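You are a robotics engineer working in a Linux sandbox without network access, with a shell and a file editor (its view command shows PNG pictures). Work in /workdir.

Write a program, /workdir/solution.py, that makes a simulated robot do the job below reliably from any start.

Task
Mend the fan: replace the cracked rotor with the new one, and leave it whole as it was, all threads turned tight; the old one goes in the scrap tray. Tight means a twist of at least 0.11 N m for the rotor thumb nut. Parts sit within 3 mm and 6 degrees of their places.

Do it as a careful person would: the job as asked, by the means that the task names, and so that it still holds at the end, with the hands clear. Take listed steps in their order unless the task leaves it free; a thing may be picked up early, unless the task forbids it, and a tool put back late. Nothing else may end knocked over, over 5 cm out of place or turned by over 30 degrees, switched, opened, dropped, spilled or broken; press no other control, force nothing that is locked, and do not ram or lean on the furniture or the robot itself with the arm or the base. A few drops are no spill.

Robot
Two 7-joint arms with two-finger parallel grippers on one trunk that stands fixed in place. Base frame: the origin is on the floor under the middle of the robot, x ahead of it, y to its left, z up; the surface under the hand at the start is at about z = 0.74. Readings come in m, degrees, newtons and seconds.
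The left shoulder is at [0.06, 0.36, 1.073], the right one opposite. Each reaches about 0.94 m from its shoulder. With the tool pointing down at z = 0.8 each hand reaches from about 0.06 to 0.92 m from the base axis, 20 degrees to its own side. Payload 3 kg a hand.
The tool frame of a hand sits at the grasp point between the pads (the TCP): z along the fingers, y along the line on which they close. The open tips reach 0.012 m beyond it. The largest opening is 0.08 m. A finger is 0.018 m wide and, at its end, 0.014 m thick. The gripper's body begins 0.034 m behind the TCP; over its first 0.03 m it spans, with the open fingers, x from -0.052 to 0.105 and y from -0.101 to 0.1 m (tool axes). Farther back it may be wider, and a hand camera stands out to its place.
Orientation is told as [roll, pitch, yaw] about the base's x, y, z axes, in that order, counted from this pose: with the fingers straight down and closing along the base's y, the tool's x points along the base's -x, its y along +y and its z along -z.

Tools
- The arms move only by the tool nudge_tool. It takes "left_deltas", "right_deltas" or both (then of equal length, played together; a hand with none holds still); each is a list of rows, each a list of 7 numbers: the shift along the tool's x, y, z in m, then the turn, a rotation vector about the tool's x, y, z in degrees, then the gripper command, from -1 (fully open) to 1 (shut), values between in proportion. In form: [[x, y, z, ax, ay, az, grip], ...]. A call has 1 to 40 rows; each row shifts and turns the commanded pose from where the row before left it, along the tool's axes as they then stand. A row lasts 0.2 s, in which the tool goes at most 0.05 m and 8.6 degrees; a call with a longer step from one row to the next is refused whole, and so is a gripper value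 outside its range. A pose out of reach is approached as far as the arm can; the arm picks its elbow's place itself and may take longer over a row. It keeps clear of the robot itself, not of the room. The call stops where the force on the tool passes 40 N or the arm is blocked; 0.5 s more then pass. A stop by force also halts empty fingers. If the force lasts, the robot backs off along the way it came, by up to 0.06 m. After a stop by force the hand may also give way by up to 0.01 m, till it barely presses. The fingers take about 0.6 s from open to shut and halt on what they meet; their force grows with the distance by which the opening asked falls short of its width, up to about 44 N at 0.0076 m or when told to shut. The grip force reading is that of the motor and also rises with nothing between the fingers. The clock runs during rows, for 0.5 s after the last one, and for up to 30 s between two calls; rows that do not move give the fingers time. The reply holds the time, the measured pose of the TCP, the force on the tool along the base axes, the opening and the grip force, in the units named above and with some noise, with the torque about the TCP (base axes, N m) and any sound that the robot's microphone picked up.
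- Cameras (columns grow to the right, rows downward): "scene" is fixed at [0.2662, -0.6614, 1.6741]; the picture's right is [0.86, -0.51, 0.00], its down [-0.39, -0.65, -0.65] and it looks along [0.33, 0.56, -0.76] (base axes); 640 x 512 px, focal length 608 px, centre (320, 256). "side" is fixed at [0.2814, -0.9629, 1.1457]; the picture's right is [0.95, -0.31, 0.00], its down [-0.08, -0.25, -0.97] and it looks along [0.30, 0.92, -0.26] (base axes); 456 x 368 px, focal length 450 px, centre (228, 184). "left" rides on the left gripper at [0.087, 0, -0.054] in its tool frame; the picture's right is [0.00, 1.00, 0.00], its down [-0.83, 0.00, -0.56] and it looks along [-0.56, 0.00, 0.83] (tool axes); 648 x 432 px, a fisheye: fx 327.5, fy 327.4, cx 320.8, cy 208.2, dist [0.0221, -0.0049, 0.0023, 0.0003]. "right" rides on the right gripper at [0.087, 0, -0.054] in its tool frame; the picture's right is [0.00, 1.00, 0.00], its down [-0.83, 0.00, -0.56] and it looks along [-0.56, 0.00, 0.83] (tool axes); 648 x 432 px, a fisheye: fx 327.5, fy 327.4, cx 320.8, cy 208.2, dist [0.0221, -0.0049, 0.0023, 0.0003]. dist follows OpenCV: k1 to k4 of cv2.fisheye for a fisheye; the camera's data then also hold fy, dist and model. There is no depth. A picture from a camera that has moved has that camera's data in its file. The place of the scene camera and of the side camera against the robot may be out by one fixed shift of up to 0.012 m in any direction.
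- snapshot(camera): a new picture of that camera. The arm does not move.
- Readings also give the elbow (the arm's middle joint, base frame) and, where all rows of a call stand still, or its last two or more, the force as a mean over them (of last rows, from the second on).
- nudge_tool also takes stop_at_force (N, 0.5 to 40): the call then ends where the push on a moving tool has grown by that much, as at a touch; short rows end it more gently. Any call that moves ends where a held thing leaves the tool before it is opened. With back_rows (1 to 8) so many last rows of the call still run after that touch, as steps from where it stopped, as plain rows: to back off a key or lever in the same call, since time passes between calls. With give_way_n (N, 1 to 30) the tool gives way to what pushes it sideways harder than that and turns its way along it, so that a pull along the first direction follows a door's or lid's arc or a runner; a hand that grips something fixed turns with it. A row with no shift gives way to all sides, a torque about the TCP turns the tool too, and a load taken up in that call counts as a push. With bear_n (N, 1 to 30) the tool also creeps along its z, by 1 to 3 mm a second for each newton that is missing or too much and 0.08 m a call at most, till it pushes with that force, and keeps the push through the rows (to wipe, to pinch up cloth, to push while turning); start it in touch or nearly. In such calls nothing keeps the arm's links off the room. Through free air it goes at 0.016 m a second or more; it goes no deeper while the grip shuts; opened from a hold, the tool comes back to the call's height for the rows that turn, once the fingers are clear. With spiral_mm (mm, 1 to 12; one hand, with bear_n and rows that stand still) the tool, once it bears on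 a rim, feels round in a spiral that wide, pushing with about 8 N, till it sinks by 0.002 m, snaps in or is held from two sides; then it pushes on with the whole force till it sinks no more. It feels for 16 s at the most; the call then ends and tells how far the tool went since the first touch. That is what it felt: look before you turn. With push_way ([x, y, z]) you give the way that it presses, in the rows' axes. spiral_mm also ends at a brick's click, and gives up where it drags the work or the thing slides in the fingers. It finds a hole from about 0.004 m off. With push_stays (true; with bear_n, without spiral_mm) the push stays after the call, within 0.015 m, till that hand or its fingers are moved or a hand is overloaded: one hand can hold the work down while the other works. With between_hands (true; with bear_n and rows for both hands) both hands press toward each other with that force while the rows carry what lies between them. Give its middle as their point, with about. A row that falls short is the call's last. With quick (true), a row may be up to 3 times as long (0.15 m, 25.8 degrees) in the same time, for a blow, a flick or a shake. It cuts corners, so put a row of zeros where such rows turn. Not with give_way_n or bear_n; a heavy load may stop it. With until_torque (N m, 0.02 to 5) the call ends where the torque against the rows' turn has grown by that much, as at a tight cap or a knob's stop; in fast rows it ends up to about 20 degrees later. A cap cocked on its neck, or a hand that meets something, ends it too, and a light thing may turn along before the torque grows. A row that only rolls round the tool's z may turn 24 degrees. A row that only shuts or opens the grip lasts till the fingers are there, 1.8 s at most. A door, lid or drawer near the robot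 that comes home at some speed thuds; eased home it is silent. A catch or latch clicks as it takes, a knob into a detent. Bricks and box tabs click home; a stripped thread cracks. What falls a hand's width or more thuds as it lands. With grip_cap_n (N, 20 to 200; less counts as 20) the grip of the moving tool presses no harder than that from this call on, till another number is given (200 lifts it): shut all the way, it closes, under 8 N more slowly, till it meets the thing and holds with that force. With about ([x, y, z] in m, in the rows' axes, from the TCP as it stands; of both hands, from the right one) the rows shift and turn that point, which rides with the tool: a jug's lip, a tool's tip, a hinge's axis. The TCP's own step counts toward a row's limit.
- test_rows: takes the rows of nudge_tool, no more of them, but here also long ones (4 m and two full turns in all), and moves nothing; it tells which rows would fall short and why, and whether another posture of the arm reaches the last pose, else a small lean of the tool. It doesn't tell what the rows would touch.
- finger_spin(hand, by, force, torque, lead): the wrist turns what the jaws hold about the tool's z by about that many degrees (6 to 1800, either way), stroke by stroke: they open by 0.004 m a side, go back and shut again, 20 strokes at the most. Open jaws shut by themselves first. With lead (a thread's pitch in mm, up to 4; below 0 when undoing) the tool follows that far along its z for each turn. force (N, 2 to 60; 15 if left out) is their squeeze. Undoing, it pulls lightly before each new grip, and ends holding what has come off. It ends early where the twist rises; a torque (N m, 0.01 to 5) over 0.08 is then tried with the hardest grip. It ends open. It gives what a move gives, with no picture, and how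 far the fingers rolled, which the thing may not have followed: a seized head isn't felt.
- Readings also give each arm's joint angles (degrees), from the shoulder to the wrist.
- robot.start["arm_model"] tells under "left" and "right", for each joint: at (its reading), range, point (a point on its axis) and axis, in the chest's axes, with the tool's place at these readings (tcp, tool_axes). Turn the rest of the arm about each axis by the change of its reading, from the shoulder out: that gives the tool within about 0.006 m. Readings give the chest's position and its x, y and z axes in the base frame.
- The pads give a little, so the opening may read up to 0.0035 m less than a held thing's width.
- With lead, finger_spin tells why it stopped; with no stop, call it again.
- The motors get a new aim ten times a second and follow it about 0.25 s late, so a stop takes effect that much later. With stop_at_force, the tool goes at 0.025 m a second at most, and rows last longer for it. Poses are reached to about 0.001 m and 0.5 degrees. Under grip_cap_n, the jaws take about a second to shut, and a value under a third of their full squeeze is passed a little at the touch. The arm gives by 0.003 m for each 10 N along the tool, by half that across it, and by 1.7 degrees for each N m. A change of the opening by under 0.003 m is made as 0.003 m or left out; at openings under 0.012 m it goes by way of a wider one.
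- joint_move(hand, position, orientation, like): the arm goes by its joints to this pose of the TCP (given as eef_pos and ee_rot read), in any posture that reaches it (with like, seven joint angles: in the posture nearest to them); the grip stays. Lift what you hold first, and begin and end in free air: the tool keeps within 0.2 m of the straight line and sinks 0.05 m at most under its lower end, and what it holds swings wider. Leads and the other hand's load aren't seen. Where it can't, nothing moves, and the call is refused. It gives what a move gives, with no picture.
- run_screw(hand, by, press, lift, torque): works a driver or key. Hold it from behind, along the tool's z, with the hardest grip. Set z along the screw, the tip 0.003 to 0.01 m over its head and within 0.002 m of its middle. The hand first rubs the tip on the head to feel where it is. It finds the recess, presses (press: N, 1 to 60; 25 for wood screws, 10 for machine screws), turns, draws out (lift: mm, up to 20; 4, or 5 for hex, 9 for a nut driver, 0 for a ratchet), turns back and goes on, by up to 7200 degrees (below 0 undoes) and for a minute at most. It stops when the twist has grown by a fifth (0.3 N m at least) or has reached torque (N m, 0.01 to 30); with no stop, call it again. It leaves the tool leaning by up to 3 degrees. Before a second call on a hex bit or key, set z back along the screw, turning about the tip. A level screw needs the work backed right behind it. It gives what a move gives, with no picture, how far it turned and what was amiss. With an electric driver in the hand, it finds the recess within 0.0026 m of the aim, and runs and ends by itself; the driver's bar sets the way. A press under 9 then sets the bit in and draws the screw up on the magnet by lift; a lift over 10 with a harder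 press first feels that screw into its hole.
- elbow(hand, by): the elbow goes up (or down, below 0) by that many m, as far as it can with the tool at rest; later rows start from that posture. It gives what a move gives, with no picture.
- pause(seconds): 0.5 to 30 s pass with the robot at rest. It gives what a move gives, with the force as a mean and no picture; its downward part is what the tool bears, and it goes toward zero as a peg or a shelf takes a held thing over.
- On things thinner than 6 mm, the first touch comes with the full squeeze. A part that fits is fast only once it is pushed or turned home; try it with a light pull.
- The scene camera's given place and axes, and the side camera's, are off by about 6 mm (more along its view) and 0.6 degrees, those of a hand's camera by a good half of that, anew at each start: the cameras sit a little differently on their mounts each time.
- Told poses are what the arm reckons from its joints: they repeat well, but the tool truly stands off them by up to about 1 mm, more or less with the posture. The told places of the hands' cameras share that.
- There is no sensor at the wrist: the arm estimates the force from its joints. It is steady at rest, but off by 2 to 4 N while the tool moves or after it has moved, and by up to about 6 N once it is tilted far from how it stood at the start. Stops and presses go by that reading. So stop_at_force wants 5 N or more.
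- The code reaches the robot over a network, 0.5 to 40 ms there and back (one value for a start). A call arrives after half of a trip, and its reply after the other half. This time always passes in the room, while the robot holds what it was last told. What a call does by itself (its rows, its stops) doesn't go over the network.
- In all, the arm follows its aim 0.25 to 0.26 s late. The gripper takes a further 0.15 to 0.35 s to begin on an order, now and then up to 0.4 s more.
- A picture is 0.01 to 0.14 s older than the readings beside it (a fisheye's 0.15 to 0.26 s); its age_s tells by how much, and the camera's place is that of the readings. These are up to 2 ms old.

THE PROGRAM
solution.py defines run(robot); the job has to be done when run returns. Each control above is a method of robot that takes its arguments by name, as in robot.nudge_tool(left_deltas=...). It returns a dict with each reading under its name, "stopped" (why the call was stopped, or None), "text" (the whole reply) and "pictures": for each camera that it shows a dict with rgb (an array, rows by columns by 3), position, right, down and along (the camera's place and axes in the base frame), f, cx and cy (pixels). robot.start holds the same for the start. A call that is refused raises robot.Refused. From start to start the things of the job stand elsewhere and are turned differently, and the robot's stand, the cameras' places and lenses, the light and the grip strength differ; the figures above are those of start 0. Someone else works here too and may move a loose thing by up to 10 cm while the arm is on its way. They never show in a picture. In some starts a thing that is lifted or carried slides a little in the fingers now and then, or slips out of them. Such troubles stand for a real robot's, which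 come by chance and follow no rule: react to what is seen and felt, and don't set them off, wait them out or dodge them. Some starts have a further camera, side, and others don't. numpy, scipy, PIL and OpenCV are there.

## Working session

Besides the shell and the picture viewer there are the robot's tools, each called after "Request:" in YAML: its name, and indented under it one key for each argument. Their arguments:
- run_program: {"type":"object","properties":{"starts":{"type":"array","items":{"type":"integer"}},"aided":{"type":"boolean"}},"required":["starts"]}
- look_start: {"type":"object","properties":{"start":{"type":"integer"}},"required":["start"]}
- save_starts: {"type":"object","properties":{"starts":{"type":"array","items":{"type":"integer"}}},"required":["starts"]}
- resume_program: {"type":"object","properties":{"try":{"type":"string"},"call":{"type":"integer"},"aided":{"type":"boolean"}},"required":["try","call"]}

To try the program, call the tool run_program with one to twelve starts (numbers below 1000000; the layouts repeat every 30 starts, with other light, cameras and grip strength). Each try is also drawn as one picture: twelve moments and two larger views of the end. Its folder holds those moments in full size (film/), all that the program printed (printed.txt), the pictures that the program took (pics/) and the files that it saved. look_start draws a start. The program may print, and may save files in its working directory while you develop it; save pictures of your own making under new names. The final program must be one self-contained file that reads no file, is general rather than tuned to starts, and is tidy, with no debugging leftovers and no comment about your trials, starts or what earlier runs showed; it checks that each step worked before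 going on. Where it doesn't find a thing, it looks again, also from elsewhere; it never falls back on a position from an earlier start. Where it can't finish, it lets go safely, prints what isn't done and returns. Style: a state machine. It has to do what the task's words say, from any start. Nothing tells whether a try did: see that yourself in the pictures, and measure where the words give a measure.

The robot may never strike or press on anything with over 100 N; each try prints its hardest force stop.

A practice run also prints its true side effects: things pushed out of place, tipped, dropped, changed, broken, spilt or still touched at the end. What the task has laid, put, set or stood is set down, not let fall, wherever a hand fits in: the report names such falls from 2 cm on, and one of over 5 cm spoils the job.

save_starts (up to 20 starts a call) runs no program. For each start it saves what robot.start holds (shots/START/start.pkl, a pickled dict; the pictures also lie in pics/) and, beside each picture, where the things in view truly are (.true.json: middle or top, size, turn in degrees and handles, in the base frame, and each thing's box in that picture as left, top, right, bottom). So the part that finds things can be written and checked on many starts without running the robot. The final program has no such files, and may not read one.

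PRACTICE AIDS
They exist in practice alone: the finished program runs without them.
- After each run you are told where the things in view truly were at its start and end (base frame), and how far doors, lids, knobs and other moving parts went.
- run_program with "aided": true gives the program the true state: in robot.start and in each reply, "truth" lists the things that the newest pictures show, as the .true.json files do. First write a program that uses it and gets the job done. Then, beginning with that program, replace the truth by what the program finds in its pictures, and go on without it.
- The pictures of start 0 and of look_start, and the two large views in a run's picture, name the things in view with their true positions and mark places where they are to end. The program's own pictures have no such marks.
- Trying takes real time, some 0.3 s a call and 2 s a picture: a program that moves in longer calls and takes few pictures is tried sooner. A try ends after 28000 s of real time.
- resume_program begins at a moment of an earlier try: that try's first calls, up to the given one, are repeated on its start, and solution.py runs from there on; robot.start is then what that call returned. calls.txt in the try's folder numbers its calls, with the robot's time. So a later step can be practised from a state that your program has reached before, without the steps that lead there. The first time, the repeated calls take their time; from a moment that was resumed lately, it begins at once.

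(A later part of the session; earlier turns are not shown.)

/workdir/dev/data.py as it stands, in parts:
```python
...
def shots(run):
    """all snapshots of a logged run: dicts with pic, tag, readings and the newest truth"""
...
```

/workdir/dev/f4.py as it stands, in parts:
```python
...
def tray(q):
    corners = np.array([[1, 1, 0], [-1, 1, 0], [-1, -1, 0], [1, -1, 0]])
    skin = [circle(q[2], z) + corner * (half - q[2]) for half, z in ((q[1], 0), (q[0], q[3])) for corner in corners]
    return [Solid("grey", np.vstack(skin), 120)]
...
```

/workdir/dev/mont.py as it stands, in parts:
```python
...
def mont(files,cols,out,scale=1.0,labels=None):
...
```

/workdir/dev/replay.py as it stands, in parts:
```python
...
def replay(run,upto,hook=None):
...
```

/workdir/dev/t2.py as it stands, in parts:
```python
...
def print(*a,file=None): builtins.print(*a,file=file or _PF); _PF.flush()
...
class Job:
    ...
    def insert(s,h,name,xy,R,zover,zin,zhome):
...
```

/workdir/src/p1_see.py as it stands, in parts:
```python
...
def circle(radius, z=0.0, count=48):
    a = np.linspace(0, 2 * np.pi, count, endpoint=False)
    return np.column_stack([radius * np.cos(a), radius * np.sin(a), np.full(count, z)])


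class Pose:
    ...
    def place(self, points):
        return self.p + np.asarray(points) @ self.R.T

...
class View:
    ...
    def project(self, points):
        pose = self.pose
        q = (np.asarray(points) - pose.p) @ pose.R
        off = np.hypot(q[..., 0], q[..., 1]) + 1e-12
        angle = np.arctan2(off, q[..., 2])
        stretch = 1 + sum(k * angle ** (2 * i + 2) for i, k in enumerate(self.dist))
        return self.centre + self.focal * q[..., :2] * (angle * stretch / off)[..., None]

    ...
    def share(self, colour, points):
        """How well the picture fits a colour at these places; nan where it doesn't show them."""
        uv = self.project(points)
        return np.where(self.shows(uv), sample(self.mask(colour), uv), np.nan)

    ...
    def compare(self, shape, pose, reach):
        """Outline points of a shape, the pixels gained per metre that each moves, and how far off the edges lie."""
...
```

```bash
cd /workdir && for r in runs/02[2-4]_*; do echo "== $r"; sed -n '/^#fit_nut/,/^#tighten_nut/p' $r/log.txt | grep -E "lower ->|sits thumb|regard|fingers rolled|strokes:|stopped: |centre_on_nut|aim ->" | grep -v "spin_nut" | cut -c1-135 | head -9; done 2>/dev/null | head -150
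```

```text
== runs/022_start17
== runs/022_start29
== runs/023_start11
== runs/023_start12
#   regard ->  held [ -0.5   0.1 -16.2] y0.0 t0.0 (0.5101 -0.0004 0.9315 y-0.2 t0.3) err -1.0 -0.4 0.5 sup 0.40 pic64
#  aim -> True (0.5101 -0.0003 0.8830 y-0.1 t0.0) err -0.9 -0.3 0.0 y-0.1 sup 0.52 pic64
#  lower -> 0.0001   pic64
! 290 fingers rolled: 720.0
! 290 strokes: 5
# centre_on_nut -> 0.0061 (0.5101 -0.0005 0.9006 y-0.2 t0.0) err -0.9 -0.5 0.6 sup 0.58 pic65
! 296 fingers rolled: 720.0
! 296 strokes: 5
# centre_on_nut -> 0.0028 (0.5102 -0.0004 0.8973 y-0.2 t0.0) err 0.2 -0.4 -0.7 sup 0.53 pic66
== runs/023_start13
== runs/023_start17
#   regard ->  held [  0.3   0.  -15.6] y-0.0 t0.0 (0.4618 -0.0009 0.9319 y0.9 t0.2) err 0.8 -0.9 -0.1 sup 0.62 pic63
#  aim -> True (0.4620 -0.0007 0.8830 y0.8 t0.0) err 1.0 -0.7 0.0 y-0.2 sup 0.62 pic63
#  lower -> -0.0029   pic63
! 290 fingers rolled: 720.0
! 290 strokes: 5
# centre_on_nut -> 0.0048 (0.4614 -0.0017 0.8993 y0.3 t0.0) err 0.4 -1.7 0.3 sup 0.33 pic64
! 295 fingers rolled: 720.0
! 295 strokes: 5
# centre_on_nut -> 0.0023 (0.4616 -0.0017 0.8968 y0.4 t0.0) err 0.6 -1.7 -0.2 sup 0.32 pic65
== runs/023_start2
== runs/023_start23
== runs/023_start3
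#   regard ->  held [  0.1   0.4 -17.5] y0.0 t0.0 (0.5124 0.0498 0.9292 y0.8 t0.1) err -0.6 0.9 0.2 sup 0.67 pic64
#  aim -> True (0.5119 0.0505 0.8830 y0.6 t0.0) err -0.1 0.5 0.0 y0.6 sup 0.67 pic64
#  lower -> -0.0019   pic64
! 295 fingers rolled: 720.0
! 295 strokes: 5
# centre_on_nut -> 0.0052 (0.5120 0.0501 0.8997 y0.4 t0.0) err -0.0 0.1 0.7 sup 0.63 pic65
! 300 fingers rolled: 720.0
! 300 strokes: 5
# centre_on_nut -> 0.0026 (0.5119 0.0500 0.8971 y0.4 t0.0) err -0.1 0.0 0.1 sup 0.72 pic66
== runs/023_start4
== runs/023_start5
== runs/023_start6
== runs/023_start8
#   regard ->  held [  0.3  -0.3 -16.6] y-0.0 t0.0 (0.4601 0.1004 0.9323 y-0.0 t0.2) err 0.1 -0.6 0.3 sup 0.68 pic64
#  aim -> True (0.4606 0.1005 0.8830 y-0.2 t0.0) err 0.6 0.5 0.0 y-0.2 sup 0.68 pic64
#  lower -> -0.0027   pic64
! 287 fingers rolled: 720.0
! 287 strokes: 5
# centre_on_nut -> 0.0050 (0.4599 0.0997 0.8995 y-0.2 t0.0) err -0.1 -0.3 0.5 sup 0.72 pic65
! 293 fingers rolled: 720.0
! 293 strokes: 5
# centre_on_nut -> 0.0025 (0.4599 0.0997 0.8970 y-0.3 t0.0) err -0.1 -0.3 0.0 sup 0.67 pic66
== runs/023_start9
== runs/024_start11
#   regard ->  held [ -0.7  -0.6 -15.2] y-0.0 t0.0 (0.5610 0.0001 0.9310 y-0.0 t0.1) err -0.0 0.1 1.0 sup 0.53 pic65
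#  aim -> True (0.5611 0.0004 0.8830 y-0.4 t0.0) err 0.1 0.4 0.0 y-0.4 sup 0.53 pic65
#  lower -> 0.0004   pic65
#  regard ->  held [ -0.7  -0.4 -15.2] y-0.0 t0.0 (0.5615 -0.0000 0.9047 y-0.5 t0.4) err -0.6 0.0 0.7 sup 0.65 pic66
#  sits thumb nut -> True (0.0004 -0.0004 0.0102 y-0.1 t0.4)  pic66
! 300 fingers rolled: 720.0
! 300 strokes: 5
# centre_on_nut -> 0.0062 (0.5608 0.0001 0.9007 y-0.4 t0.0) err -0.2 0.1 0.7 sup 0.73 pic67
! 306 fingers rolled: 720.0
== runs/024_start13
#   regard ->  held [ -0.7   0.1 -13.6] y-0.0 t0.0 (0.5601 -0.0002 0.9320 y-0.0 t0.1) err -1.9 -0.2 2.0 sup 0.35 pic65
#  aim -> True (0.5601 0.0009 0.8830 y-0.3 t0.0) err -0.9 0.9 0.0 y-0.3 sup 0.46 pic65
#   regard ->  held [ -0.7   0.  -13.7] y-0.0 t0.0 (0.5603 -0.0001 0.9074 y0.1 t0.1) err -2.7 -0.1 2.4 sup 0.40 pic66
#   regard ->  held [ -0.7  -0.  -14.8] y-0.0 t0.0 (0.5603 -0.0001 0.9063 y0.1 t0.1) err -2.7 -0.1 1.3 sup 0.33 pic67
#  lower -> 0.0023  sup 0.40 pic67
#  regard ->  held [ -0.7  -0.1 -14.8] y-0.0 t0.0 (0.5603 -0.0002 0.9063 y0.1 t0.1) err -2.7 -0.2 1.3 sup 0.38 pic68
#  sits thumb nut -> True (0.0002 -0.0011 0.0118 y0.4 t0.1)  pic68
! 298 fingers rolled: 720.0
! 298 strokes: 5
== runs/024_start14
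#   regard ->  held [ -0.2  -0.2 -17. ] y-0.0 t0.0 (0.5618 -0.0011 0.9286 y0.3 t0.1) err 0.8 -0.1 -0.4 sup 0.67 pic65
#  aim -> True (0.5604 -0.0005 0.8830 y-0.5 t0.0) err -0.6 -0.5 0.0 y-0.5 sup 0.67 pic65
#  lower -> -0.0032   pic65
#  regard ->  held [ -0.1  -0.1 -16.7] y0.0 t0.0 (0.5617 -0.0004 0.9011 y-0.5 t0.1) err 0.7 -0.4 -0.9 sup 0.62 pic66
#  sits thumb nut -> True (0.0012 0.0000 0.0066 y-0.0 t0.1)  pic66
! 289 fingers rolled: 720.0
! 289 strokes: 5
# centre_on_nut -> 0.0045 (0.5598 -0.0004 0.8990 y-0.4 t0.0) err -1.2 -0.4 0.0 sup 0.55 pic67
! 295 fingers rolled: 720.0
== runs/024_start15
#   regard ->  held [ -0.    0.2 -16.4] y0.0 t0.0 (0.5111 -0.0988 0.9318 y0.5 t0.2) err 0.2 0.2 -0.2 truetilt 1 sup 0.63 pic66
#  aim -> True (0.5116 -0.0997 0.8830 y0.3 t0.0) err 0.6 0.3 0.0 y0.3 sup 0.63 pic66
#  lower -> -0.0027   pic66
#  regard ->  held [ -0.    0.1 -16.6] y0.0 t0.0 (0.5121 -0.1001 0.9012 y0.5 t0.4) err 1.0 -0.2 -0.8 sup 0.72 pic67
#  sits thumb nut -> True (0.0005 -0.0005 0.0067 y0.2 t0.4)  pic67
! 306 fingers rolled: 720.0
! 306 strokes: 5
# centre_on_nut -> 0.0050 (0.5114 -0.1002 0.8995 y0.3 t0.0) err 0.4 -0.2 0.5 sup 0.72 pic68
! 312 fingers rolled: 720.0
== runs/024_start16
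== runs/024_start2
#   regard ->  held [ -0.3   0.2 -17. ] y-0.0 t0.0 (0.5086 -0.0501 0.9301 y0.2 t0.1) err 0.7 -0.1 -0.9 sup 0.70 pic69
#  aim -> True (0.5095 -0.0503 0.8830 y0.2 t0.0) err -1.5 -0.3 0.0 y0.2 sup 0.70 pic69
#  lower -> -0.0009   pic69
#  regard ->  held [ -0.3   0.1 -16.8] y-0.0 t0.0 (0.5105 -0.0504 0.9032 y0.3 t0.2) err 0.5 0.6 -0.8 sup 0.63 pic70
#  sits thumb nut -> True (0.0010 -0.0000 0.0087 y0.1 t0.2)  pic70
! 302 fingers rolled: 720.0
! 302 strokes: 5
# centre_on_nut -> 0.0064 (0.5079 -0.0518 0.9009 y1.1 t0.0) err -1.1 -0.8 0.9 sup 0.72 pic71
! 307 fingers rolled: 720.0
== runs/024_start23
#   regard ->  held [ -0.7  -0.4 -17.8] y-0.0 t0.0 (0.4608 -0.0002 0.9298 y-0.0 t0.0) err 0.8 -0.2 -0.2 truetilt 1 sup 0.57 pic72
#  aim -> True (0.4606 -0.0005 0.8830 y-0.3 t0.0) err -0.4 -0.5 0.0 y-0.3 sup 0.57 pic72
#  lower -> -0.0028   pic72
#  regard ->  held [ -0.7  -0.4 -17.8] y0.0 t0.0 (0.4616 -0.0006 0.9012 y-0.5 t0.1) err 0.6 -0.6 -0.8 sup 0.55 pic73
#  sits thumb nut -> True (0.0010 -0.0001 0.0067 y-0.2 t0.1)  pic73
! 327 fingers rolled: 720.0
! 327 strokes: 5
# centre_on_nut -> 0.0052 (0.4605 -0.0004 0.8997 y-0.3 t0.0) err -0.5 -0.4 0.7 sup 0.58 pic74
! 333 fingers rolled: 720.0
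== runs/024_start3
#   regard ->  held [ -0.2   0.  -15.9] y0.0 t0.0 (0.5129 0.0521 0.9328 y0.9 t0.2) err 0.9 0.1 -0.2 sup 0.58 pic65
#  aim -> True (0.5118 0.0505 0.8830 y0.7 t0.0) err 0.8 0.5 0.0 y-0.3 sup 0.58 pic65
#  lower -> -0.0025   pic65
#  regard ->  held [ -0.2   0.1 -15.7] y0.0 t0.0 (0.5122 0.0502 0.9018 y0.9 t0.2) err 1.2 0.2 -0.2 sup 0.68 pic66
#  sits thumb nut -> True (0.0005 -0.0003 0.0073 y0.2 t0.2)  pic66
! 310 fingers rolled: 720.0
! 310 strokes: 5
# centre_on_nut -> 0.0053 (0.5119 0.0497 0.8998 y0.6 t0.0) err 0.9 -0.3 0.8 sup 0.63 pic67
! 316 fingers rolled: 720.0
== runs/024_start4
#   regard ->  held [ -1.   -0.4 -15.1] y-0.0 t0.0 (0.4601 0.0512 0.9313 y-0.3 t0.3) err -2.0 0.1 1.3 truetilt 1 sup 0.55 pic72
#  aim -> True (0.4601 0.0503 0.8830 y-0.3 t0.0) err -0.9 0.3 0.0 y-0.3 sup 0.55 pic72
#  lower -> 0.0014   pic72
#  regard ->  held [ -0.9  -0.3 -15.1] y-0.0 t0.0 (0.4602 0.0505 0.9056 y-0.3 t0.3) err -1.8 -0.5 0.6 truetilt 1 sup 0.55 pic73
#  sits thumb nut -> True (0.0001 0.0002 0.0111 y-0.0 t0.3)  pic73
! 330 fingers rolled: 230.0
! 330 strokes: 2
! 330 stopped: the grip shut on nothing
# centre_on_nut TROUBLE the thumb nut is not on the shaft sup 0.38
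== runs/024_start5
#   regard ->  held [ -0.5  -0.4 -15.2] y0.0 t0.0 (0.5611 0.1004 0.9315 y-0.4 t0.2) err 0.2 -0.6 -0.5 sup 0.62 pic67
#  aim -> True (0.5606 0.1003 0.8830 y-0.2 t0.0) err -0.4 0.3 0.0 y-0.2 sup 0.62 pic67
#  lower -> -0.0024   pic67
#  regard ->  held [ -0.5  -0.4 -15.1] y0.0 t0.0 (0.5608 0.1002 0.9017 y-0.4 t0.2) err -0.2 0.3 -0.3 sup 0.63 pic68
#  sits thumb nut -> True (0.0002 -0.0000 0.0072 y-0.2 t0.2)  pic68
! 304 fingers rolled: 720.0
! 304 strokes: 5
# centre_on_nut -> 0.0044 (0.5605 0.1002 0.8989 y-0.3 t0.0) err -0.5 0.2 -0.1 sup 0.58 pic69
! 310 fingers rolled: 720.0
== runs/024_start6
#   regard ->  held [  0.1   0.2 -16.6] y-0.0 t0.0 (0.5111 0.1003 0.9309 y-0.1 t0.3) err 0.1 0.3 -0.1 sup 0.62 pic65
#  aim -> True (0.5111 0.1004 0.8830 y0.0 t0.0) err 0.1 0.4 0.0 y0.0 sup 0.62 pic65
#  lower -> -0.0024   pic65
#  regard ->  held [  0.1   0.2 -16.9] y0.0 t0.0 (0.5113 0.1003 0.9014 y-0.2 t0.3) err 0.3 0.4 -0.6 sup 0.58 pic66
#  sits thumb nut -> True (0.0002 -0.0001 0.0069 y-0.2 t0.3)  pic66
! 300 fingers rolled: 720.0
! 300 strokes: 5
# centre_on_nut -> 0.0050 (0.5113 0.0988 0.8995 y0.1 t0.0) err 0.3 -1.2 0.5 sup 0.37 pic67
```

```bash
cd /workdir
grep -n -B3 "sits thumb" runs/024_start6/log.txt | cut -c1-120; grep -n -B8 "lower -> -0.0024" runs/024_start6/log.txt | grep "> [0-9]" | cut -c1-100 | tail -2
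cat > solution.py <<'E'
import numpy as np
def show(t,r):
    print(t,r['time_s'],r['left_eef_pos'],r['left_ee_rot'],r['left_wrist_force'],r['left_gripper_width'],[l[:200] for l in r['text'].split('\n') if not l.startswith(('left','right','chest','time_s','truth','stops so'))])
    for x in r.get('truth') or []:
        if x['name'] in('rotor thumb nut','table fan','new rotor'): print('   ',x['name'],x.get('centre'),x.get('foot_top_z'),x.get('tilt'))
def run(robot):
    show('start',robot.start)
    z=[0,0,0,0,0,0,1]
    show('spiral',robot.nudge_tool(left_deltas=[z]*4,bear_n=8,spiral_mm=3))
    show('rest',robot.nudge_tool(left_deltas=[z]*3))
    show('spiral again',robot.nudge_tool(left_deltas=[z]*4,bear_n=8,spiral_mm=3))
    show('rest',robot.nudge_tool(left_deltas=[z]*3))
    show('spin',robot.finger_spin(hand='left',by=720,lead=1.25,torque=0.16))
    show('rest',robot.nudge_tool(left_deltas=[[0,0,0,0,0,0,-.23]]*3))
E
```

```text
405-#undo_nut [call 168 t 233.2]
406-# remove thumb nut [call 168 t 233.2]
407-#  take_off thumb nut [call 168 t 233.2]
408:#   sits thumb nut -> True (0.0000 0.0000 0.0000 y0.0 t0.0)  pic36
--
754->   t 602.3 l [0.5112, 0.1002, 0.9183] [-0.3, -0.1, -0.2] F [-0.6, 0.3, 2.7] Mz -0.08 w 0.0273 j7 33.3
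755-> 299 snaps camer=left pic66
756-#  regard ->  held [  0.1   0.2 -16.9] y0.0 t0.0 (0.5113 0.1003 0.9014 y-0.2 t0.3) err 0.3 0.4 -0.6 sup 0.58 pic66
757:#  sits thumb nut -> True (0.0002 -0.0001 0.0069 y-0.2 t0.3)  pic66
747-> 296 nudge left_=(1, [0.0001, -0.0, 0.0, 0.3997, -0.1013, 0.374], 1.0) 
749-> 297 nudge left_=(4, [0.0, 0.0001, 0.0126, 0.0, 0.0, 0.0], 1.0) stop_=6 
```

Request:
resume_program:
  try: "runs/024_start4"
  call: 327
  aided: true

```text
start 4: the program ran to its end; ended at 689 s after 6 calls; force stops 0; side effects: none; picture: runs/025_start4/film.png
truly, at the start (base frame, m): new rotor middle [0.484, 0.344, 0.757], turned 115.0 degrees; fan guard middle [0.46, 0.05, 0.912], turned -90.0 degrees; rotor thumb nut middle [0.46, 0.05, 0.904], turned -90.0 degrees; guard clip middle [0.46, 0.168, 0.897], turned -90.0 degrees; guard clip middle [0.46, -0.068, 0.897], turned -90.0 degrees; cracked rotor middle [0.46, 0.044, 0.877], turned -90.0 degrees; tfan scrap top [0.52, -0.287, 0.744], turned -89.0 degrees; table fan middle [0.46, 0.05, 0.823], turned -90.0 degrees; leaflet middle [0.769, -0.251, 0.873], turned -99.0 degrees
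truly, at the end (base frame, m): new rotor middle [0.455, 0.061, 0.877], turned 158.0 degrees; fan guard middle [0.68, 0.47, 0.769], turned -90.0 degrees; rotor thumb nut middle [0.461, 0.059, 0.909], turned 164.0 degrees; guard clip middle [0.69, 0.271, 0.75], turned -90.0 degrees; guard clip middle [0.411, -0.5, 0.75], turned -90.0 degrees; cracked rotor middle [0.519, -0.293, 0.761], turned -89.0 degrees; tfan scrap top [0.52, -0.287, 0.744], turned -89.0 degrees; table fan middle [0.461, 0.059, 0.823], turned -82.0 degrees; scrap tray middle [0.52, -0.287, 0.751], turned -89.0 degrees; leaflet middle [0.769, -0.251, 0.873], turned -99.0 degrees
start 614.4 [0.4609, 0.0511, 0.9204] [-0.1, 0.3, -0.3] [-0.7, 0.5, 2.3] 0.0265 ["stopped in row 4 (left hand): the force on the tool changed by as much as was asked; the commanded pose now lies on the row's line, as far along as the tool got"]
    new rotor [0.455, 0.053, 0.877] [0.86, 0.894] 0
    rotor thumb nut [0.462, 0.051, 0.915] [0.904, 0.925] 1
    table fan [0.461, 0.05, 0.823] [0.74, 0.906] 0
spiral 626.9 [0.4625, 0.0547, 0.9172] [-0.1, 0.1, 0.2] [0.2, 2.0, 0.3] 0.0265 ['the left tool went since the first touch: [0.0012, 0.0039, -0.0032]', 'stopped in row 4 (left hand): it sank and bears again, or is held from two sides; the commanded pose is now the measured one']
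    new rotor [0.457, 0.057, 0.877] [0.86, 0.894] 0
    rotor thumb nut [0.463, 0.055, 0.912] [0.902, 0.922] 0
    table fan [0.463, 0.055, 0.823] [0.74, 0.906] 0
rest 628.0 [0.4625, 0.0547, 0.9172] [-0.1, 0.1, 0.2] [0.4, 2.9, 0.3] 0.0265 []
    new rotor [0.457, 0.057, 0.877] [0.86, 0.894] 0
    rotor thumb nut [0.463, 0.055, 0.912] [0.902, 0.922] 0
    table fan [0.463, 0.055, 0.823] [0.74, 0.906] 0
spiral again 643.8 [0.4607, 0.0583, 0.9171] [0.6, -0.2, 0.2] [2.6, 2.1, -1.1] 0.0265 ['the left tool went since the first touch: [-0.0016, 0.0034, -0.0001]', 'stopped in row 4 (left hand): it sank and bears again, or is held from two sides; the commanded pose is now the measured one']
    new rotor [0.456, 0.06, 0.877] [0.86, 0.895] 0
    rotor thumb nut [0.462, 0.058, 0.912] [0.902, 0.922] 0
    table fan [0.462, 0.058, 0.823] [0.74, 0.907] 0
rest 645.0 [0.4606, 0.0583, 0.9171] [0.5, -0.2, 0.2] [1.8, 2.6, -0.8] 0.0265 []
    new rotor [0.456, 0.06, 0.877] [0.86, 0.895] 0
    rotor thumb nut [0.461, 0.058, 0.912] [0.902, 0.922] 0
    table fan [0.462, 0.058, 0.823] [0.74, 0.907] 0
spin 687.0 [0.4604, 0.0588, 0.9148] [-0.1, 0.1, -179.8] [0.0, 0.4, 0.4] 0.0418 ['fingers rolled: 720.0', 'strokes: 5']
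    new rotor [0.455, 0.061, 0.877] [0.86, 0.894] 0
    rotor thumb nut [0.461, 0.059, 0.909] [0.899, 0.919] 0
    table fan [0.461, 0.059, 0.823] [0.74, 0.906] 0
rest 688.5 [0.4604, 0.0588, 0.9148] [-0.1, 0.1, -179.8] [0.1, 0.4, 0.5] 0.0496 []
    new rotor [0.455, 0.061, 0.877] [0.86, 0.894] 0
    rotor thumb nut [0.461, 0.059, 0.909] [0.899, 0.919] 0
    table fan [0.461, 0.059, 0.823] [0.74, 0.906] 0
```

```bash
cd /workdir && cat > solution.py <<'E'
import numpy as np
def show(t,r):
    print(t,r['time_s'],r['left_eef_pos'],r['left_ee_rot'],r['left_wrist_force'],r['left_gripper_width'],[l[:100] for l in r['text'].split('\n') if not l.startswith(('left','right','chest','time_s','truth','stops so'))])
    print('   ',[(x['name'][-5:],x.get('centre'),x.get('yaw'),x.get('tilt')) for x in r.get('truth') or [] if x['name'] in('rotor thumb nut','table fan')])
def run(robot):
    z=[0,0,0,0,0,0,1]
    show('bear',robot.nudge_tool(left_deltas=[z]*6,bear_n=8))
    show('rest',robot.nudge_tool(left_deltas=[z]*3))
    show('roll',robot.nudge_tool(left_deltas=[[0,0,0,0,0,8,1]]*10,bear_n=8))
    show('rest',robot.nudge_tool(left_deltas=[z]*3))
    show('spin',robot.finger_spin(hand='left',by=720,lead=1.25,torque=0.16))
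    show('rest',robot.nudge_tool(left_deltas=[[0,0,0,0,0,0,-.23]]*3))
E
```

```text
(no output)
```

Request:
resume_program:
  try: "runs/024_start4"
  call: 327
  aided: true

```text
start 4: the program ran to its end; ended at 674 s after 6 calls; force stops 0; side effects: none; picture: runs/026_start4/film.png
truly, at the start (base frame, m): new rotor middle [0.484, 0.344, 0.757], turned 115.0 degrees; fan guard middle [0.46, 0.05, 0.912], turned -90.0 degrees; rotor thumb nut middle [0.46, 0.05, 0.904], turned -90.0 degrees; guard clip middle [0.46, 0.168, 0.897], turned -90.0 degrees; guard clip middle [0.46, -0.068, 0.897], turned -90.0 degrees; cracked rotor middle [0.46, 0.044, 0.877], turned -90.0 degrees; tfan scrap top [0.52, -0.287, 0.744], turned -89.0 degrees; table fan middle [0.46, 0.05, 0.823], turned -90.0 degrees; leaflet middle [0.769, -0.251, 0.873], turned -99.0 degrees
truly, at the end (base frame, m): new rotor middle [0.455, 0.053, 0.877], turned 150.0 degrees; fan guard middle [0.68, 0.47, 0.769], turned -90.0 degrees; rotor thumb nut middle [0.461, 0.051, 0.909], turned 84.0 degrees; guard clip middle [0.69, 0.271, 0.75], turned -90.0 degrees; guard clip middle [0.411, -0.5, 0.75], turned -90.0 degrees; cracked rotor middle [0.519, -0.293, 0.761], turned -89.0 degrees; tfan scrap top [0.52, -0.287, 0.744], turned -89.0 degrees; table fan middle [0.461, 0.051, 0.823], turned -90.0 degrees; scrap tray middle [0.52, -0.287, 0.751], turned -89.0 degrees; leaflet middle [0.769, -0.251, 0.873], turned -99.0 degrees
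bear 616.1 [0.4608, 0.0509, 0.9202] [-0.2, 0.4, -0.4] [-4.3, 0.6, 8.6] 0.0265 []
    [('b nut', [0.462, 0.051, 0.914], 164.0, 1), ('e fan', [0.461, 0.05, 0.823], -90.0, 0)]
rest 617.2 [0.4607, 0.0508, 0.9201] [-0.2, 0.4, -0.4] [-4.7, 0.5, 8.7] 0.0265 []
    [('b nut', [0.462, 0.051, 0.914], 164.0, 1), ('e fan', [0.461, 0.05, 0.823], -90.0, 0)]
roll 619.7 [0.46, 0.051, 0.9177] [-0.2, 0.0, -80.2] [-3.2, -0.5, 8.2] 0.0265 []
    [('b nut', [0.461, 0.051, 0.912], 84.0, 0), ('e fan', [0.46, 0.051, 0.823], -90.0, 0)]
rest 620.8 [0.46, 0.051, 0.9177] [-0.2, 0.0, -80.2] [-3.5, -0.6, 8.2] 0.0265 []
    [('b nut', [0.461, 0.051, 0.912], 84.0, 0), ('e fan', [0.461, 0.051, 0.823], -90.0, 0)]
spin 672.5 [0.4602, 0.0504, 0.916] [-0.4, -0.4, -80.5] [-0.2, 0.7, -0.5] 0.0415 ['fingers rolled: 720.0', 'strokes: 6']
    [('b nut', [0.461, 0.051, 0.909], 84.0, 0), ('e fan', [0.461, 0.051, 0.823], -90.0, 0)]
rest 674.0 [0.4602, 0.0504, 0.9161] [-0.4, -0.4, -80.5] [-0.2, 0.7, -0.5] 0.0496 []
    [('b nut', [0.461, 0.051, 0.909], 84.0, 0), ('e fan', [0.461, 0.051, 0.823], -90.0, 0)]
```

```bash
cd /workdir && ls runs/024_start4/pics | sed -n '1,6p'; cat dev/mont.py dev/h.py dev/data.py dev/ed.py dev/replay.py
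```

```text
000_left.json
000_left.png
000_right.json
000_right.png
000_scene.json
000_scene.png
import sys,cv2,numpy as np
def mont(files,cols,out,scale=1.0,labels=None):
    ims=[cv2.imread(f) if isinstance(f,str) else f for f in files]
    h=max(i.shape[0] for i in ims); w=max(i.shape[1] for i in ims)
    rows=(len(ims)+cols-1)//cols
    M=np.zeros((rows*h,cols*w,3),np.uint8)
    for k,i in enumerate(ims):
        r,c=divmod(k,cols); M[r*h:r*h+i.shape[0],c*w:c*w+i.shape[1]]=i
        cv2.putText(M,str(labels[k]) if labels is not None else str(k),(c*w+5,r*h+int(22/min(scale,1))),cv2.FONT_HERSHEY_SIMPLEX,0.7/min(scale,1),(0,255,255),2)
    if scale!=1: M=cv2.resize(M,None,fx=scale,fy=scale,interpolation=cv2.INTER_AREA if scale<1 else cv2.INTER_CUBIC)
    cv2.imwrite(out,M)
if __name__=='__main__':
    out,cols,scale=sys.argv[1],int(sys.argv[2]),float(sys.argv[3])
    fs=sys.argv[4:]
    mont(fs,cols,out,scale,[f.split('/')[-1][:-4] for f in fs])
from data import *
from mont import mont
for _f in('p0_head','p1_see','p2_parts'): exec(open(f'/workdir/src/{_f}.py').read())
np.set_printoptions(precision=2,suppress=True,linewidth=170)
def draw(view,shape,pose,half=None,s=3,reach=3,at=None):
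    im=cv2.resize(np.clip(view.rgb[...,::-1]*1.2,0,255).astype(np.uint8),None,fx=s,fy=s,interpolation=cv2.INTER_CUBIC)
    P,g,off=view.compare(shape,pose,reach); uv=view.project(P)
    for q,o in zip(uv,off): cv2.circle(im,tuple(np.round(np.clip((q+.5)*s-.5,-1e4,1e4)).astype(int).tolist()),1 if s<3 else 2,(0,255,0) if abs(o)<1 else (0,255,255) if np.isfinite(o) else (0,0,255),-1)
    if half:
        c=((uv.min(0)+uv.max(0))/2 if at is None else view.project(at))*s; h=half*s; im=cv2.copyMakeBorder(im,h,h,h,h,0); c=np.clip(c,0,view.size*s).astype(int); im=im[c[1]:c[1]+2*h,c[0]:c[0]+2*h]
    return im
def views(run):
    S=[s for s in shots(run) if s['cam'] in('left','right')]; cams={k:Camera() for k in('left','right')}
    for s in S: s['view']=View(pic(s),cams[s['cam']]); s['hand']=Pose(s['rd'][s['cam']+'_eef_pos'],turn(s['rd'][s['cam']+'_ee_rot'],'xyz'))
    return S,cams
def tp(t):
    c=np.array(t.get('centre',t.get('top')),float)
    if t['name'].endswith(' rotor'): a=math.radians(t['yaw']); c[:2]-=0.0065*np.array([math.cos(a),math.sin(a)])
    return upright(c,RIM if t['name']=='table fan' else t.get('foot_top_z',[TABLE])[0],t.get('yaw',0)+90)
def mvec(p): return np.r_[p.p*1000,Rotation.from_matrix(p.R).as_rotvec(degrees=True)]
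import types
def mk(side): return make_clip(types.SimpleNamespace(name='',side=side))
PARTS={'table fan':make_fan(),'fan guard':make_guard(),'guard clip':mk(1),'rotor thumb nut':make_nut(),'new rotor':make_rotor('new','blue',False),'cracked rotor':make_rotor('old','tan',True),'tfan scrap':make_tray()}
CLOSED=KNOB+sum([placed(c.shape,c.seat) for c in(mk(1),mk(-1))],[])
def calibrated(run):
    S,cams=views(run)
    for h in('left','right'):
        C=[s for s in S if s['tag']=='calib' and s['cam']==h]
        if len(C)>1: fit(CLOSED,upright(C[0]['T']['fan guard']['centre'],RIM),[s['view'] for s in C[1:]],(0.01,0.01,0),(0,0,5),reach=16,tune=cams[h])
    return S,cams
import pickle
def lazy(run,want=lambda s:True):
    f=f'/tmp/cal_{run}.pkl'
    if not os.path.exists(f):
        S,cams=calibrated(run); pickle.dump({k:(c.mount.p,c.mount.R,c.wood) for k,c in cams.items()},open(f,'wb')); del S
    cams={}
    for k,(p,R,w) in pickle.load(open(f,'rb')).items(): cams[k]=Camera(); cams[k].mount=Pose(p,R); cams[k].wood=w
    for i,s in enumerate(shots(run)):
        if s['cam'] in cams and want(s):
            s=dict(s,i=i,view=View(pic(s),cams[s['cam']]),hand=Pose(s['rd'][s['cam']+'_eef_pos'],turn(s['rd'][s['cam']+'_ee_rot'],'xyz'))); yield s
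import json,glob,os,cv2,numpy as np
def shots(run):
    """all snapshots of a logged run: dicts with pic, tag, readings and the newest truth"""
    files=[f for f in sorted(glob.glob(f'/workdir/runs/{run}/pics/*.png'),key=lambda f:int(f.split('/')[-1].split('_')[0])) if '/000_' not in f]
    out=[];T={};clips=[];last={}
    for l in open(f'/workdir/runs/{run}/log.jsonl'):
        d=json.loads(l); last.update(d)
        fresh=set()
        for t in d.get('truth') or []:
            if t['name']!='guard clip': T[t['name']]=t
            fresh.add(t['name'])
        c=[t for t in d.get('truth') or [] if t['name']=='guard clip']
        if d['call']=='snapshot':
            cam=d['args']['camera']; f=[files[len(out)]]; assert cam in f[0].split('/')[-1]
            out.append(dict(run=run,n=d['n'],tag=d['tag'][5:],cam=cam,file=f[0],rd=dict(last),T=dict(T),clips=c,fresh=fresh))
    return out
def pic(s):
    f=s if isinstance(s,str) else s['file']
    p=json.load(open(f[:-4]+'.json')); p={k:(np.array(v) if isinstance(v,list) else v) for k,v in p.items()}
    p['rgb']=cv2.imread(f)[...,::-1].copy(); return p
RUNS=['015_start1','015_start28']+['017_start%d'%s for s in(2,7,10,13,23,29)]; SET=['018_start17','018_start9','018_start4']
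import glob
def rep(a,b,n=1):
    hits=[f for f in glob.glob('/workdir/src/p*.py')+['/workdir/dev/log.py'] if a in open(f).read()]
    assert len(hits)==1,(hits,a); s=open(hits[0]).read(); assert s.count(a)==n,(s.count(a),a); open(hits[0],'w').write(s.replace(a,b))
def cut(first,until,b):
    """replaces from `first` up to (not including) `until`; until=None: to the end of the file"""
    hits=[f for f in glob.glob('/workdir/src/p*.py') if first in open(f).read()]
    assert len(hits)==1,(hits,first); s=open(hits[0]).read(); assert s.count(first)==1,first; i=s.index(first); j=len(s) if until is None else s.index(until,i+1)
    open(hits[0],'w').write(s[:i]+b+s[j:])
"""replay(run, upto, src=None): runs the run's own program (or the current source) against its log; gives namespace, job"""
import json,glob,re,os,pickle,numpy as np,cv2
from data import pic
class Stop(Exception): pass
class Fake:
    class Refused(Exception): pass
    def __init__(s,run,upto):
        d=f'/workdir/runs/{run}'; s.L=[json.loads(l) for l in open(d+'/log.jsonl')]; s.n=0; s.upto=upto; s.text={}; s.T={}; s.clips=[]; s.npic=0
        for l in open(d+'/log.txt'):
            if l.startswith('! '): n,t=l[2:].split(' ',1); s.text[int(n)]=s.text.get(int(n),'')+t
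        s.files=[f for f in sorted(glob.glob(d+'/pics/*.png'),key=lambda f:int(f.split('/')[-1].split('_')[0])) if '/000_' not in f]
        s.start=dict(s.L[0]); s.start['arm_model']=pickle.load(open('/workdir/shots/17/start.pkl','rb'))['arm_model']; s.by={r['n']:r for r in s.L}
    def __getattr__(s,name):
        def call(**k):
            if s.n>=s.upto: raise Stop
            s.n+=1; r=dict(s.by[s.n]); assert r['call']==name,(s.n,r['call'],name)
            r['text']=s.text.get(s.n,'')
            for t in r.get('truth') or []: s.T[t['name']]=t
            s.clips=[t for t in r.get('truth') or [] if t['name']=='guard clip'] or s.clips
            if name=='snapshot': r['pictures']={k['camera']:pic(s.files[s.npic])}; s.npic+=1
            return r
        return call
def source(run=None):
    s=open(f'/workdir/runs/{run}/solution.py').read().split('import json as _json')[0] if run else '\n\n'.join(open(f).read() for f in sorted(glob.glob('/workdir/src/p*.py')))
    ns={'__name__':'__main__'}; exec(s,ns); return ns
def replay(run,upto,hook=None):
    ns=source(run); robot=Fake(run,upto); job=ns['Job'](robot); job.views=[]
    look=ns['Hand'].look
    def spy(h):
        v=look(h); v.n=robot.n; v.pic=robot.npic; v.hand=h.pose; v.name=h.name; v.T=dict(robot.T); v.clips=robot.clips
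        if hook: hook(ns,job,h,v)
        job.views=(job.views+[v])[-6:]; return v
    ns['Hand'].look=spy
    try: job.run()
    except Stop: pass
    return ns,job,robot
def plan(ns,job,s=4,extra=None):
    b=job.bench; im=np.dstack([b.seen*120+(b.inland>0)*80,(b.clear>0)*180,b.seen*180]).astype(np.uint8)
    im=cv2.resize(im,None,fx=s,fy=s,interpolation=cv2.INTER_NEAREST); X,Y=ns['X'],ns['Y']
    px=lambda x,y:(int((y-Y[0,0])*100*s+s/2),int((x-X[0,0])*100*s+s/2))
    for x,y,z,r,h in b.blocks([]).T: cv2.circle(im,px(x,y),max(1,int(r*100*s)),(0,0,255),1)
    for x,y in extra if extra is not None else []: cv2.circle(im,px(x,y),2,(255,0,0),-1)
    return im[::-1,::-1].copy()
```

```bash
cd /workdir/dev && python - <<'E'
from data import *; from mont import mont
S=shots('024_start4')
f=[S[i-1]['file'] for i in (44,45,46,74,75,76)]
print([(S[i-1]['tag'][-40:]) for i in (44,45,46,74,75,76)])
mont(f,3,'/tmp/m.png',0.8)
E
```

```text
['scrap_rotor/locate/examine', 'scrap_rotor/take_off/see_fan', 'scrap_rotor/take_off/grasp/straddle', 'fit_nut/centre_on_nut', 'recover/find_on_fan', 'recover/find_on_fan']
```

View /tmp/m.png

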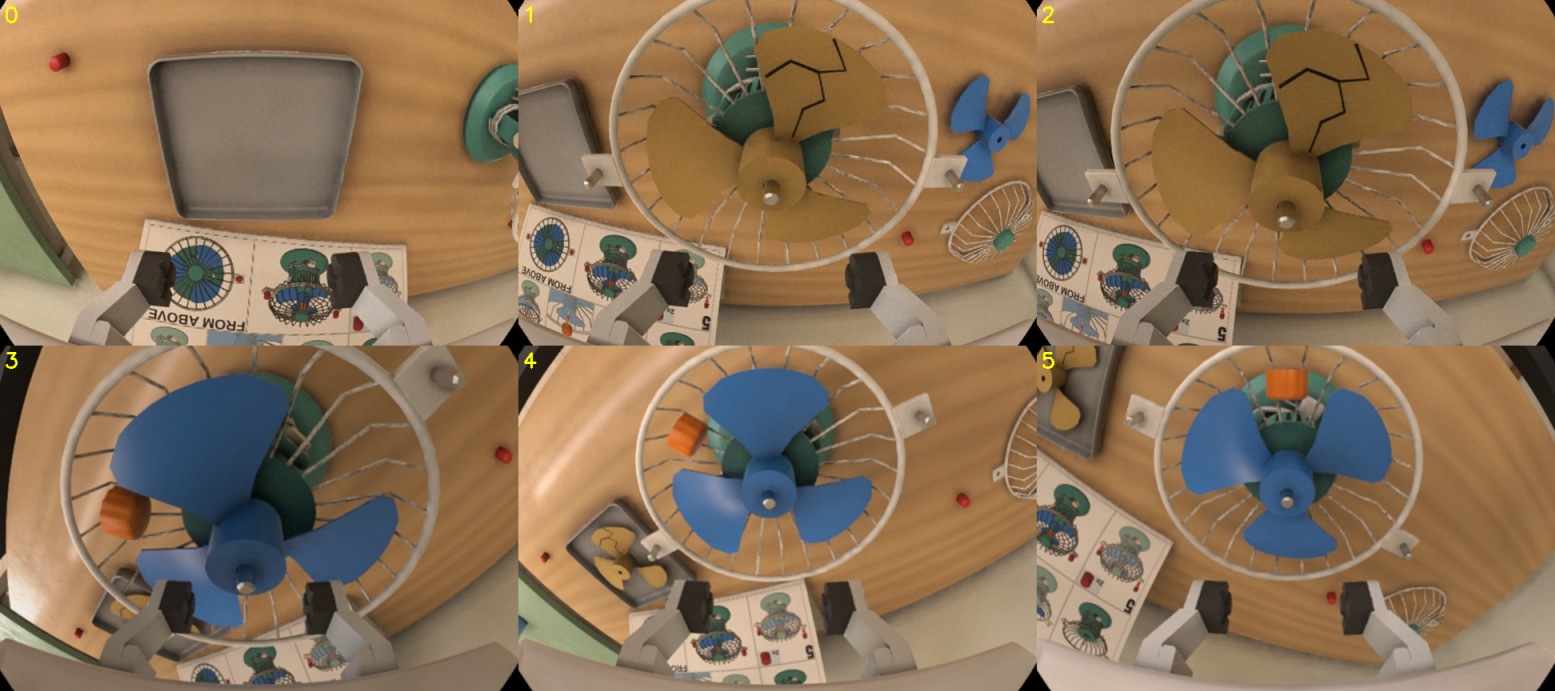

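```bash
cd /workdir && for r in 024_start5 024_start16; do echo == $r; sed -n '/lost its hold/,/^#lift_guard/p' runs/$r/log.txt | grep "^#" | grep -E "\->|TROUBLE" | cut -c1-170 | head -24; done; echo; sed -n '/lost its hold/,/^#undo_nut/p' runs/024_start23/log.txt | grep "^#" | grep -E "\->|TROUBLE" | cut -c1-150 | head
```

```text
== 024_start5
#  put_aside TROUBLE the right hand has lost its hold 
# remove TROUBLE the right hand has lost its hold 
#pull_clips TROUBLE the right hand has lost its hold 
#   examine -> True (0.4851 -0.4043 0.7396 y90.1 t0.0) err -0.9 -1.3 -0.4 sup 0.88 pic24
#  choose_grasp right clip -> [right (0.4851 -0.4043 0.7556 y90.1 t0.0) 0]   pic24
# make_ready -> (0.4851 -0.4043 0.7556 y90.1 t0.0)  sup 0.88 pic24
#     nearby fan ->  (0.5599 0.0994 0.8830 y0.1 t0.0) err -0.1 -0.6 0.0 y0.1 sup 0.49 pic25
#    see_fan -> view  sup 0.49 pic25
#      confirm guard -> True (0.5599 0.0988 0.8830 y0.4 t0.0) err -1.1 -1.2 0.0 y0.4 sup 0.75 pic26
#      confirm guard -> True (0.5598 0.1007 0.8830 y-0.0 t0.0) err -1.2 0.7 0.0 y-0.0 sup 0.28 pic27
#     straddle -> True  sup 0.75 pic27
#     confirm guard -> True (0.5595 0.0986 0.8830 y-0.2 t0.0) err -0.5 -1.4 0.0 y-0.2 sup 0.34 pic28
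#    grasp -> True  sup 0.75 pic28
#     confirm left clip -> True (0.5607 0.2185 0.8870 y-89.9 t0.0) err -0.3 0.5 0.0 sup 0.90 pic29
#     confirm left clip -> True (0.5607 0.2190 0.8870 y-89.9 t0.0) err -0.3 1.0 0.0 sup 0.62 pic30
#    straddle -> True  sup 0.90 pic30
#    confirm left clip -> True (0.5609 0.2191 0.8870 y-89.9 t0.0) err -0.1 1.1 0.0 sup 0.52 pic31
#   grasp -> True  sup 0.90 pic31
#   choose_place -> (0.6900 0.4000 0.7555 y-119.9 t0.0)   pic31
#   regard ->  held [ -0.4   0.3 -14.9] y0.0 t0.0 (0.6890 0.3999 0.8102 y-120.1 t0.1) err 0.0 0.9 0.2 sup 0.55 pic32
#    lower -> 0.0000   pic32
#   set_down -> True   pic32
== 024_start16
#  put_aside TROUBLE the left hand has lost its hold 
# remove TROUBLE the left hand has lost its hold 
#pull_clips TROUBLE the left hand has lost its hold 
#   examine -> True (0.5118 0.4479 0.7391 y-89.9 t0.0) err -0.2 -0.1 -0.9 sup 0.81 pic37
#  choose_grasp left clip -> [left (0.5118 0.4479 0.7551 y-89.9 t0.0) 0]   pic37
# make_ready -> (0.5118 0.4479 0.7551 y-89.9 t0.0)  sup 0.81 pic37
#  put_aside TROUBLE the left hand has lost its hold 
# remove TROUBLE the left hand has lost its hold 
#undo_nut TROUBLE the left hand has lost its hold 
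#   examine -> True (0.6708 0.5266 0.7546 y57.6 t90.0) err 0.4 1.2 18.6 truetilt 90 sup 0.82 pic50
#  choose_grasp thumb nut -> [left (0.6654 0.5182 0.7576 y-32.4 t0.0) 0]   pic50
#    confirm thumb nut -> True (0.6697 0.5254 0.7546 y60.1 t90.0) err -0.2 -0.3 18.6 truetilt 90 sup 0.73 pic51
#    confirm thumb nut -> True (0.6680 0.5260 0.7546 y60.1 t90.0) err -1.9 0.4 18.6 truetilt 90 sup 0.60 pic52
#   straddle -> True  sup 0.73 pic52
#  grasp -> False  sup 0.73 pic52
#   examine -> True (0.6714 0.5266 0.7536 y60.6 t90.0) err 1.5 1.9 17.6 truetilt 90 sup 0.84 pic54
#  choose_grasp thumb nut -> [left (0.6665 0.5179 0.7566 y-29.4 t25.0) -25]   pic54
#    confirm thumb nut -> True (0.6696 0.5247 0.7536 y59.8 t90.0) err -0.4 0.1 17.6 truetilt 90 sup 0.53 pic55
#    confirm thumb nut -> True (0.6689 0.5252 0.7536 y60.5 t90.0) err -1.0 0.5 17.6 truetilt 90 sup 0.57 pic56
#   straddle -> True  sup 0.57 pic56
#  grasp -> False  sup 0.57 pic56
#   examine -> True (0.6713 0.5263 0.7543 y58.0 t90.0) err 1.0 1.8 18.3 truetilt 90 sup 0.83 pic58
#  choose_grasp thumb nut -> [left (0.6660 0.5178 0.7573 y-32.0 t0.0) 0]   pic58
#    confirm thumb nut -> True (0.6698 0.5251 0.7543 y60.1 t90.0) err -0.2 0.4 18.3 truetilt 90 sup 0.82 pic59

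#  take_off TROUBLE the left hand has lost its hold 
# remove TROUBLE the left hand has lost its hold 
#lift_guard TROUBLE the left hand has lost its hold 
# find_on_fan -> True (0.4614 0.0006 0.8828 y-0.0 t0.1) err 0.4 -0.5 -0.2 y-0.0 sup 0.37 pic37
#   sits guard -> True (-0.0001 0.0004 -0.0002 y0.0 t0.1)  pic37
#    nearby fan ->  (0.4614 0.0006 0.8830 y-0.1 t0.0) err 0.4 0.6 0.0 y-0.1 sup 0.36 pic38
#   see_fan -> view  sup 0.36 pic38
#     confirm guard -> True (0.4616 0.0005 0.8828 y-0.2 t0.1) err 0.6 -0.5 -0.2 y-0.2 sup 0.74 pic39
#     confirm guard -> True (0.4618 0.0003 0.8828 y-0.6 t0.1) err 0.8 -0.7 -0.2 y-0.6 sup 0.59 pic40
#    straddle -> True  sup 0.74 pic40
```

```bash
cd /workdir/dev && cat > /tmp/cage.py <<'E'
import sys; sys.path.insert(0,'/workdir/dev')
from replay import *; from mont import mont
import pickle
keep={}
def hook(ns,job,h,v):
    if v.pic in (45,46,47,48,52,53,54,55,56,57,58,59,74,75,76): keep[v.pic]=(v,job.fan.pose)
ns,job,robot=replay('024_start4',342,hook)
turn=ns['turn']
def score(prof,ph):
    s=[]
    for k in (45,46,74,75,76):
        v,F=keep[k]
        r=np.linspace(prof[0][0],prof[1][0],8); z=np.linspace(prof[0][1],prof[1][1],8)
        a=np.radians(np.arange(24)*15+ph)
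        P=np.stack([np.outer(np.cos(a),r),np.outer(np.sin(a),r),np.tile(z,(24,1))],-1).reshape(-1,3)
        s.append(np.nanmean(v.share('grey',F.place(P))))
    return np.mean(s)
for r0,r1 in((0.045,0.06),(0.06,0.075),(0.075,0.085),(0.085,0.095)):
    res=sorted([(score(((r0,z0),(r1,z1)),ph),z0,z1,ph) for ph in(0,7.5) for z0 in np.arange(-0.046,-0.005,0.002) for z1 in np.arange(z0-0.002,z0+0.02,0.002)],reverse=True)
    print(r0,r1,np.round(res[:2],3).tolist())
E
python /tmp/cage.py
```

```text
Trouble trying to screw the thumb nut on: the left hand has lost its hold.
Trouble trying to screw the thumb nut on: the thumb nut is not on the shaft.
0.045 0.06 [[0.332, -0.032, -0.032, 7.5], [0.331, -0.032, -0.03, 7.5]]
0.06 0.075 [[0.312, -0.032, -0.03, 7.5], [0.304, -0.03, -0.032, 7.5]]
0.075 0.085 [[0.388, -0.03, -0.03, 7.5], [0.375, -0.032, -0.03, 7.5]]
0.085 0.095 [[0.6, -0.03, -0.014, 7.5], [0.599, -0.03, -0.012, 7.5]]
```

```bash
cd /workdir && grep -B14 -A12 "nearby fan -> None" runs/024_start5/log.txt | grep "^#" | cut -c1-150 | head -14; grep -h "nearby scrap" runs/024_*/log.txt | awk '{print $(NF-1)}' | tr '\n' ' '; echo; cd dev && cat > /tmp/v.py <<'E'
import sys; sys.path.insert(0,'/workdir/dev')
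from replay import *; from mont import mont
def draw(view,shape,pose,s=1,reach=3):
    im=cv2.resize(np.clip(view.rgb[...,::-1]*1.1,0,255).astype(np.uint8),None,fx=s,fy=s,interpolation=cv2.INTER_CUBIC)
    P,g,off=view.compare(shape,pose,reach); uv=view.project(P)
    for q,o in zip(uv,off): cv2.circle(im,tuple(np.round(np.clip((q+.5)*s-.5,-1e4,1e4)).astype(int).tolist()),1,(0,255,0) if abs(o)<1 else (0,255,255) if np.isfinite(o) else (0,0,255),-1)
    return im
def grab(run,pics,upto):
    keep={}
    def hook(ns,job,h,v):
        if v.pic in pics: keep[v.pic]=(v,job.fan.pose,job.tray.pose)
        if v.pic>=max(pics): raise Stop
    ns,job,robot=replay(run,upto,hook); return ns,job,keep
if __name__=='__main__':
    ims=[]
    ns,job,k=grab('024_start5',(57,59),999)
    for p in k: v,F,T=k[p]; ims.append(draw(v,job.fan.shape,F))
    ns,job,k=grab('024_start23',(54,56),999)
    for p in k: v,F,T=k[p]; ims.append(draw(v,job.tray.shape,T))
    mont(ims,2,'/tmp/m.png',1)
E
python /tmp/v.py
```

```text
#   confirm new rotor -> True (0.5608 0.3432 0.7400 y9.6 t0.0) err -0.1 -0.2 0.0 y-0.4 sup 0.45 pic56
#  grasp -> True  sup 0.64 pic56
# offer left [call 259 t 526.0]
#   regard ->  held [ -0.3   0.1 -36. ] y120.3 t0.2 (0.5602 0.1004 0.9320 y0.1 t0.4) err 0.3 -0.0 -0.0 y0.1 sup 0.44 pic57
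#   nearby fan -> None  sup 0.20 pic57
#  aim -> False (0.5597 0.0996 0.8830 y-0.1 t0.0) err -1.3 -0.4 0.0 y-0.1 sup 0.44 pic57
#   regard ->  held [ -0.4   0.1 -36. ] y120.3 t0.2 (0.5602 0.1004 0.9320 y0.1 t0.4) err 0.3 0.0 -0.0 y0.1 sup 0.42 pic58
#   nearby fan -> None  sup 0.19 pic58
#  aim -> False (0.5597 0.0996 0.8830 y-0.1 t0.0) err -1.3 -0.4 0.0 y-0.1 sup 0.42 pic58
#   regard ->  held [ -0.4   0.1 -36. ] y120.3 t0.2 (0.5603 0.1004 0.9320 y0.1 t0.4) err 0.3 0.0 -0.0 y0.1 sup 0.42 pic59
#   nearby fan ->  (0.5607 0.1002 0.8830 y-0.4 t0.0) err -0.3 0.2 0.0 y-0.4 sup 0.21 pic59
#  aim -> True (0.5607 0.1002 0.8830 y-0.4 t0.0) err -0.3 0.2 0.0 y-0.4 sup 0.42 pic59
0.64 0.42 0.62 0.75 0.54 0.25 0.53 0.57 0.66 0.36 0.65 0.72 0.50 0.24 0.61 0.61 0.72 0.40 0.77 0.86 0.54 0.21 0.21 0.22 0.56 0.54 0.46 0.29 0.66 0.53 0.57 0.38 0.70 0.55 0.27 0.51 0.60 0.59 0.43 0.54 0.57 0.62 0.36 0.61 0.64 
Trouble trying to pull the clips off: the right hand has lost its hold.
Trouble trying to lift the guard off: the left hand has lost its hold.
```

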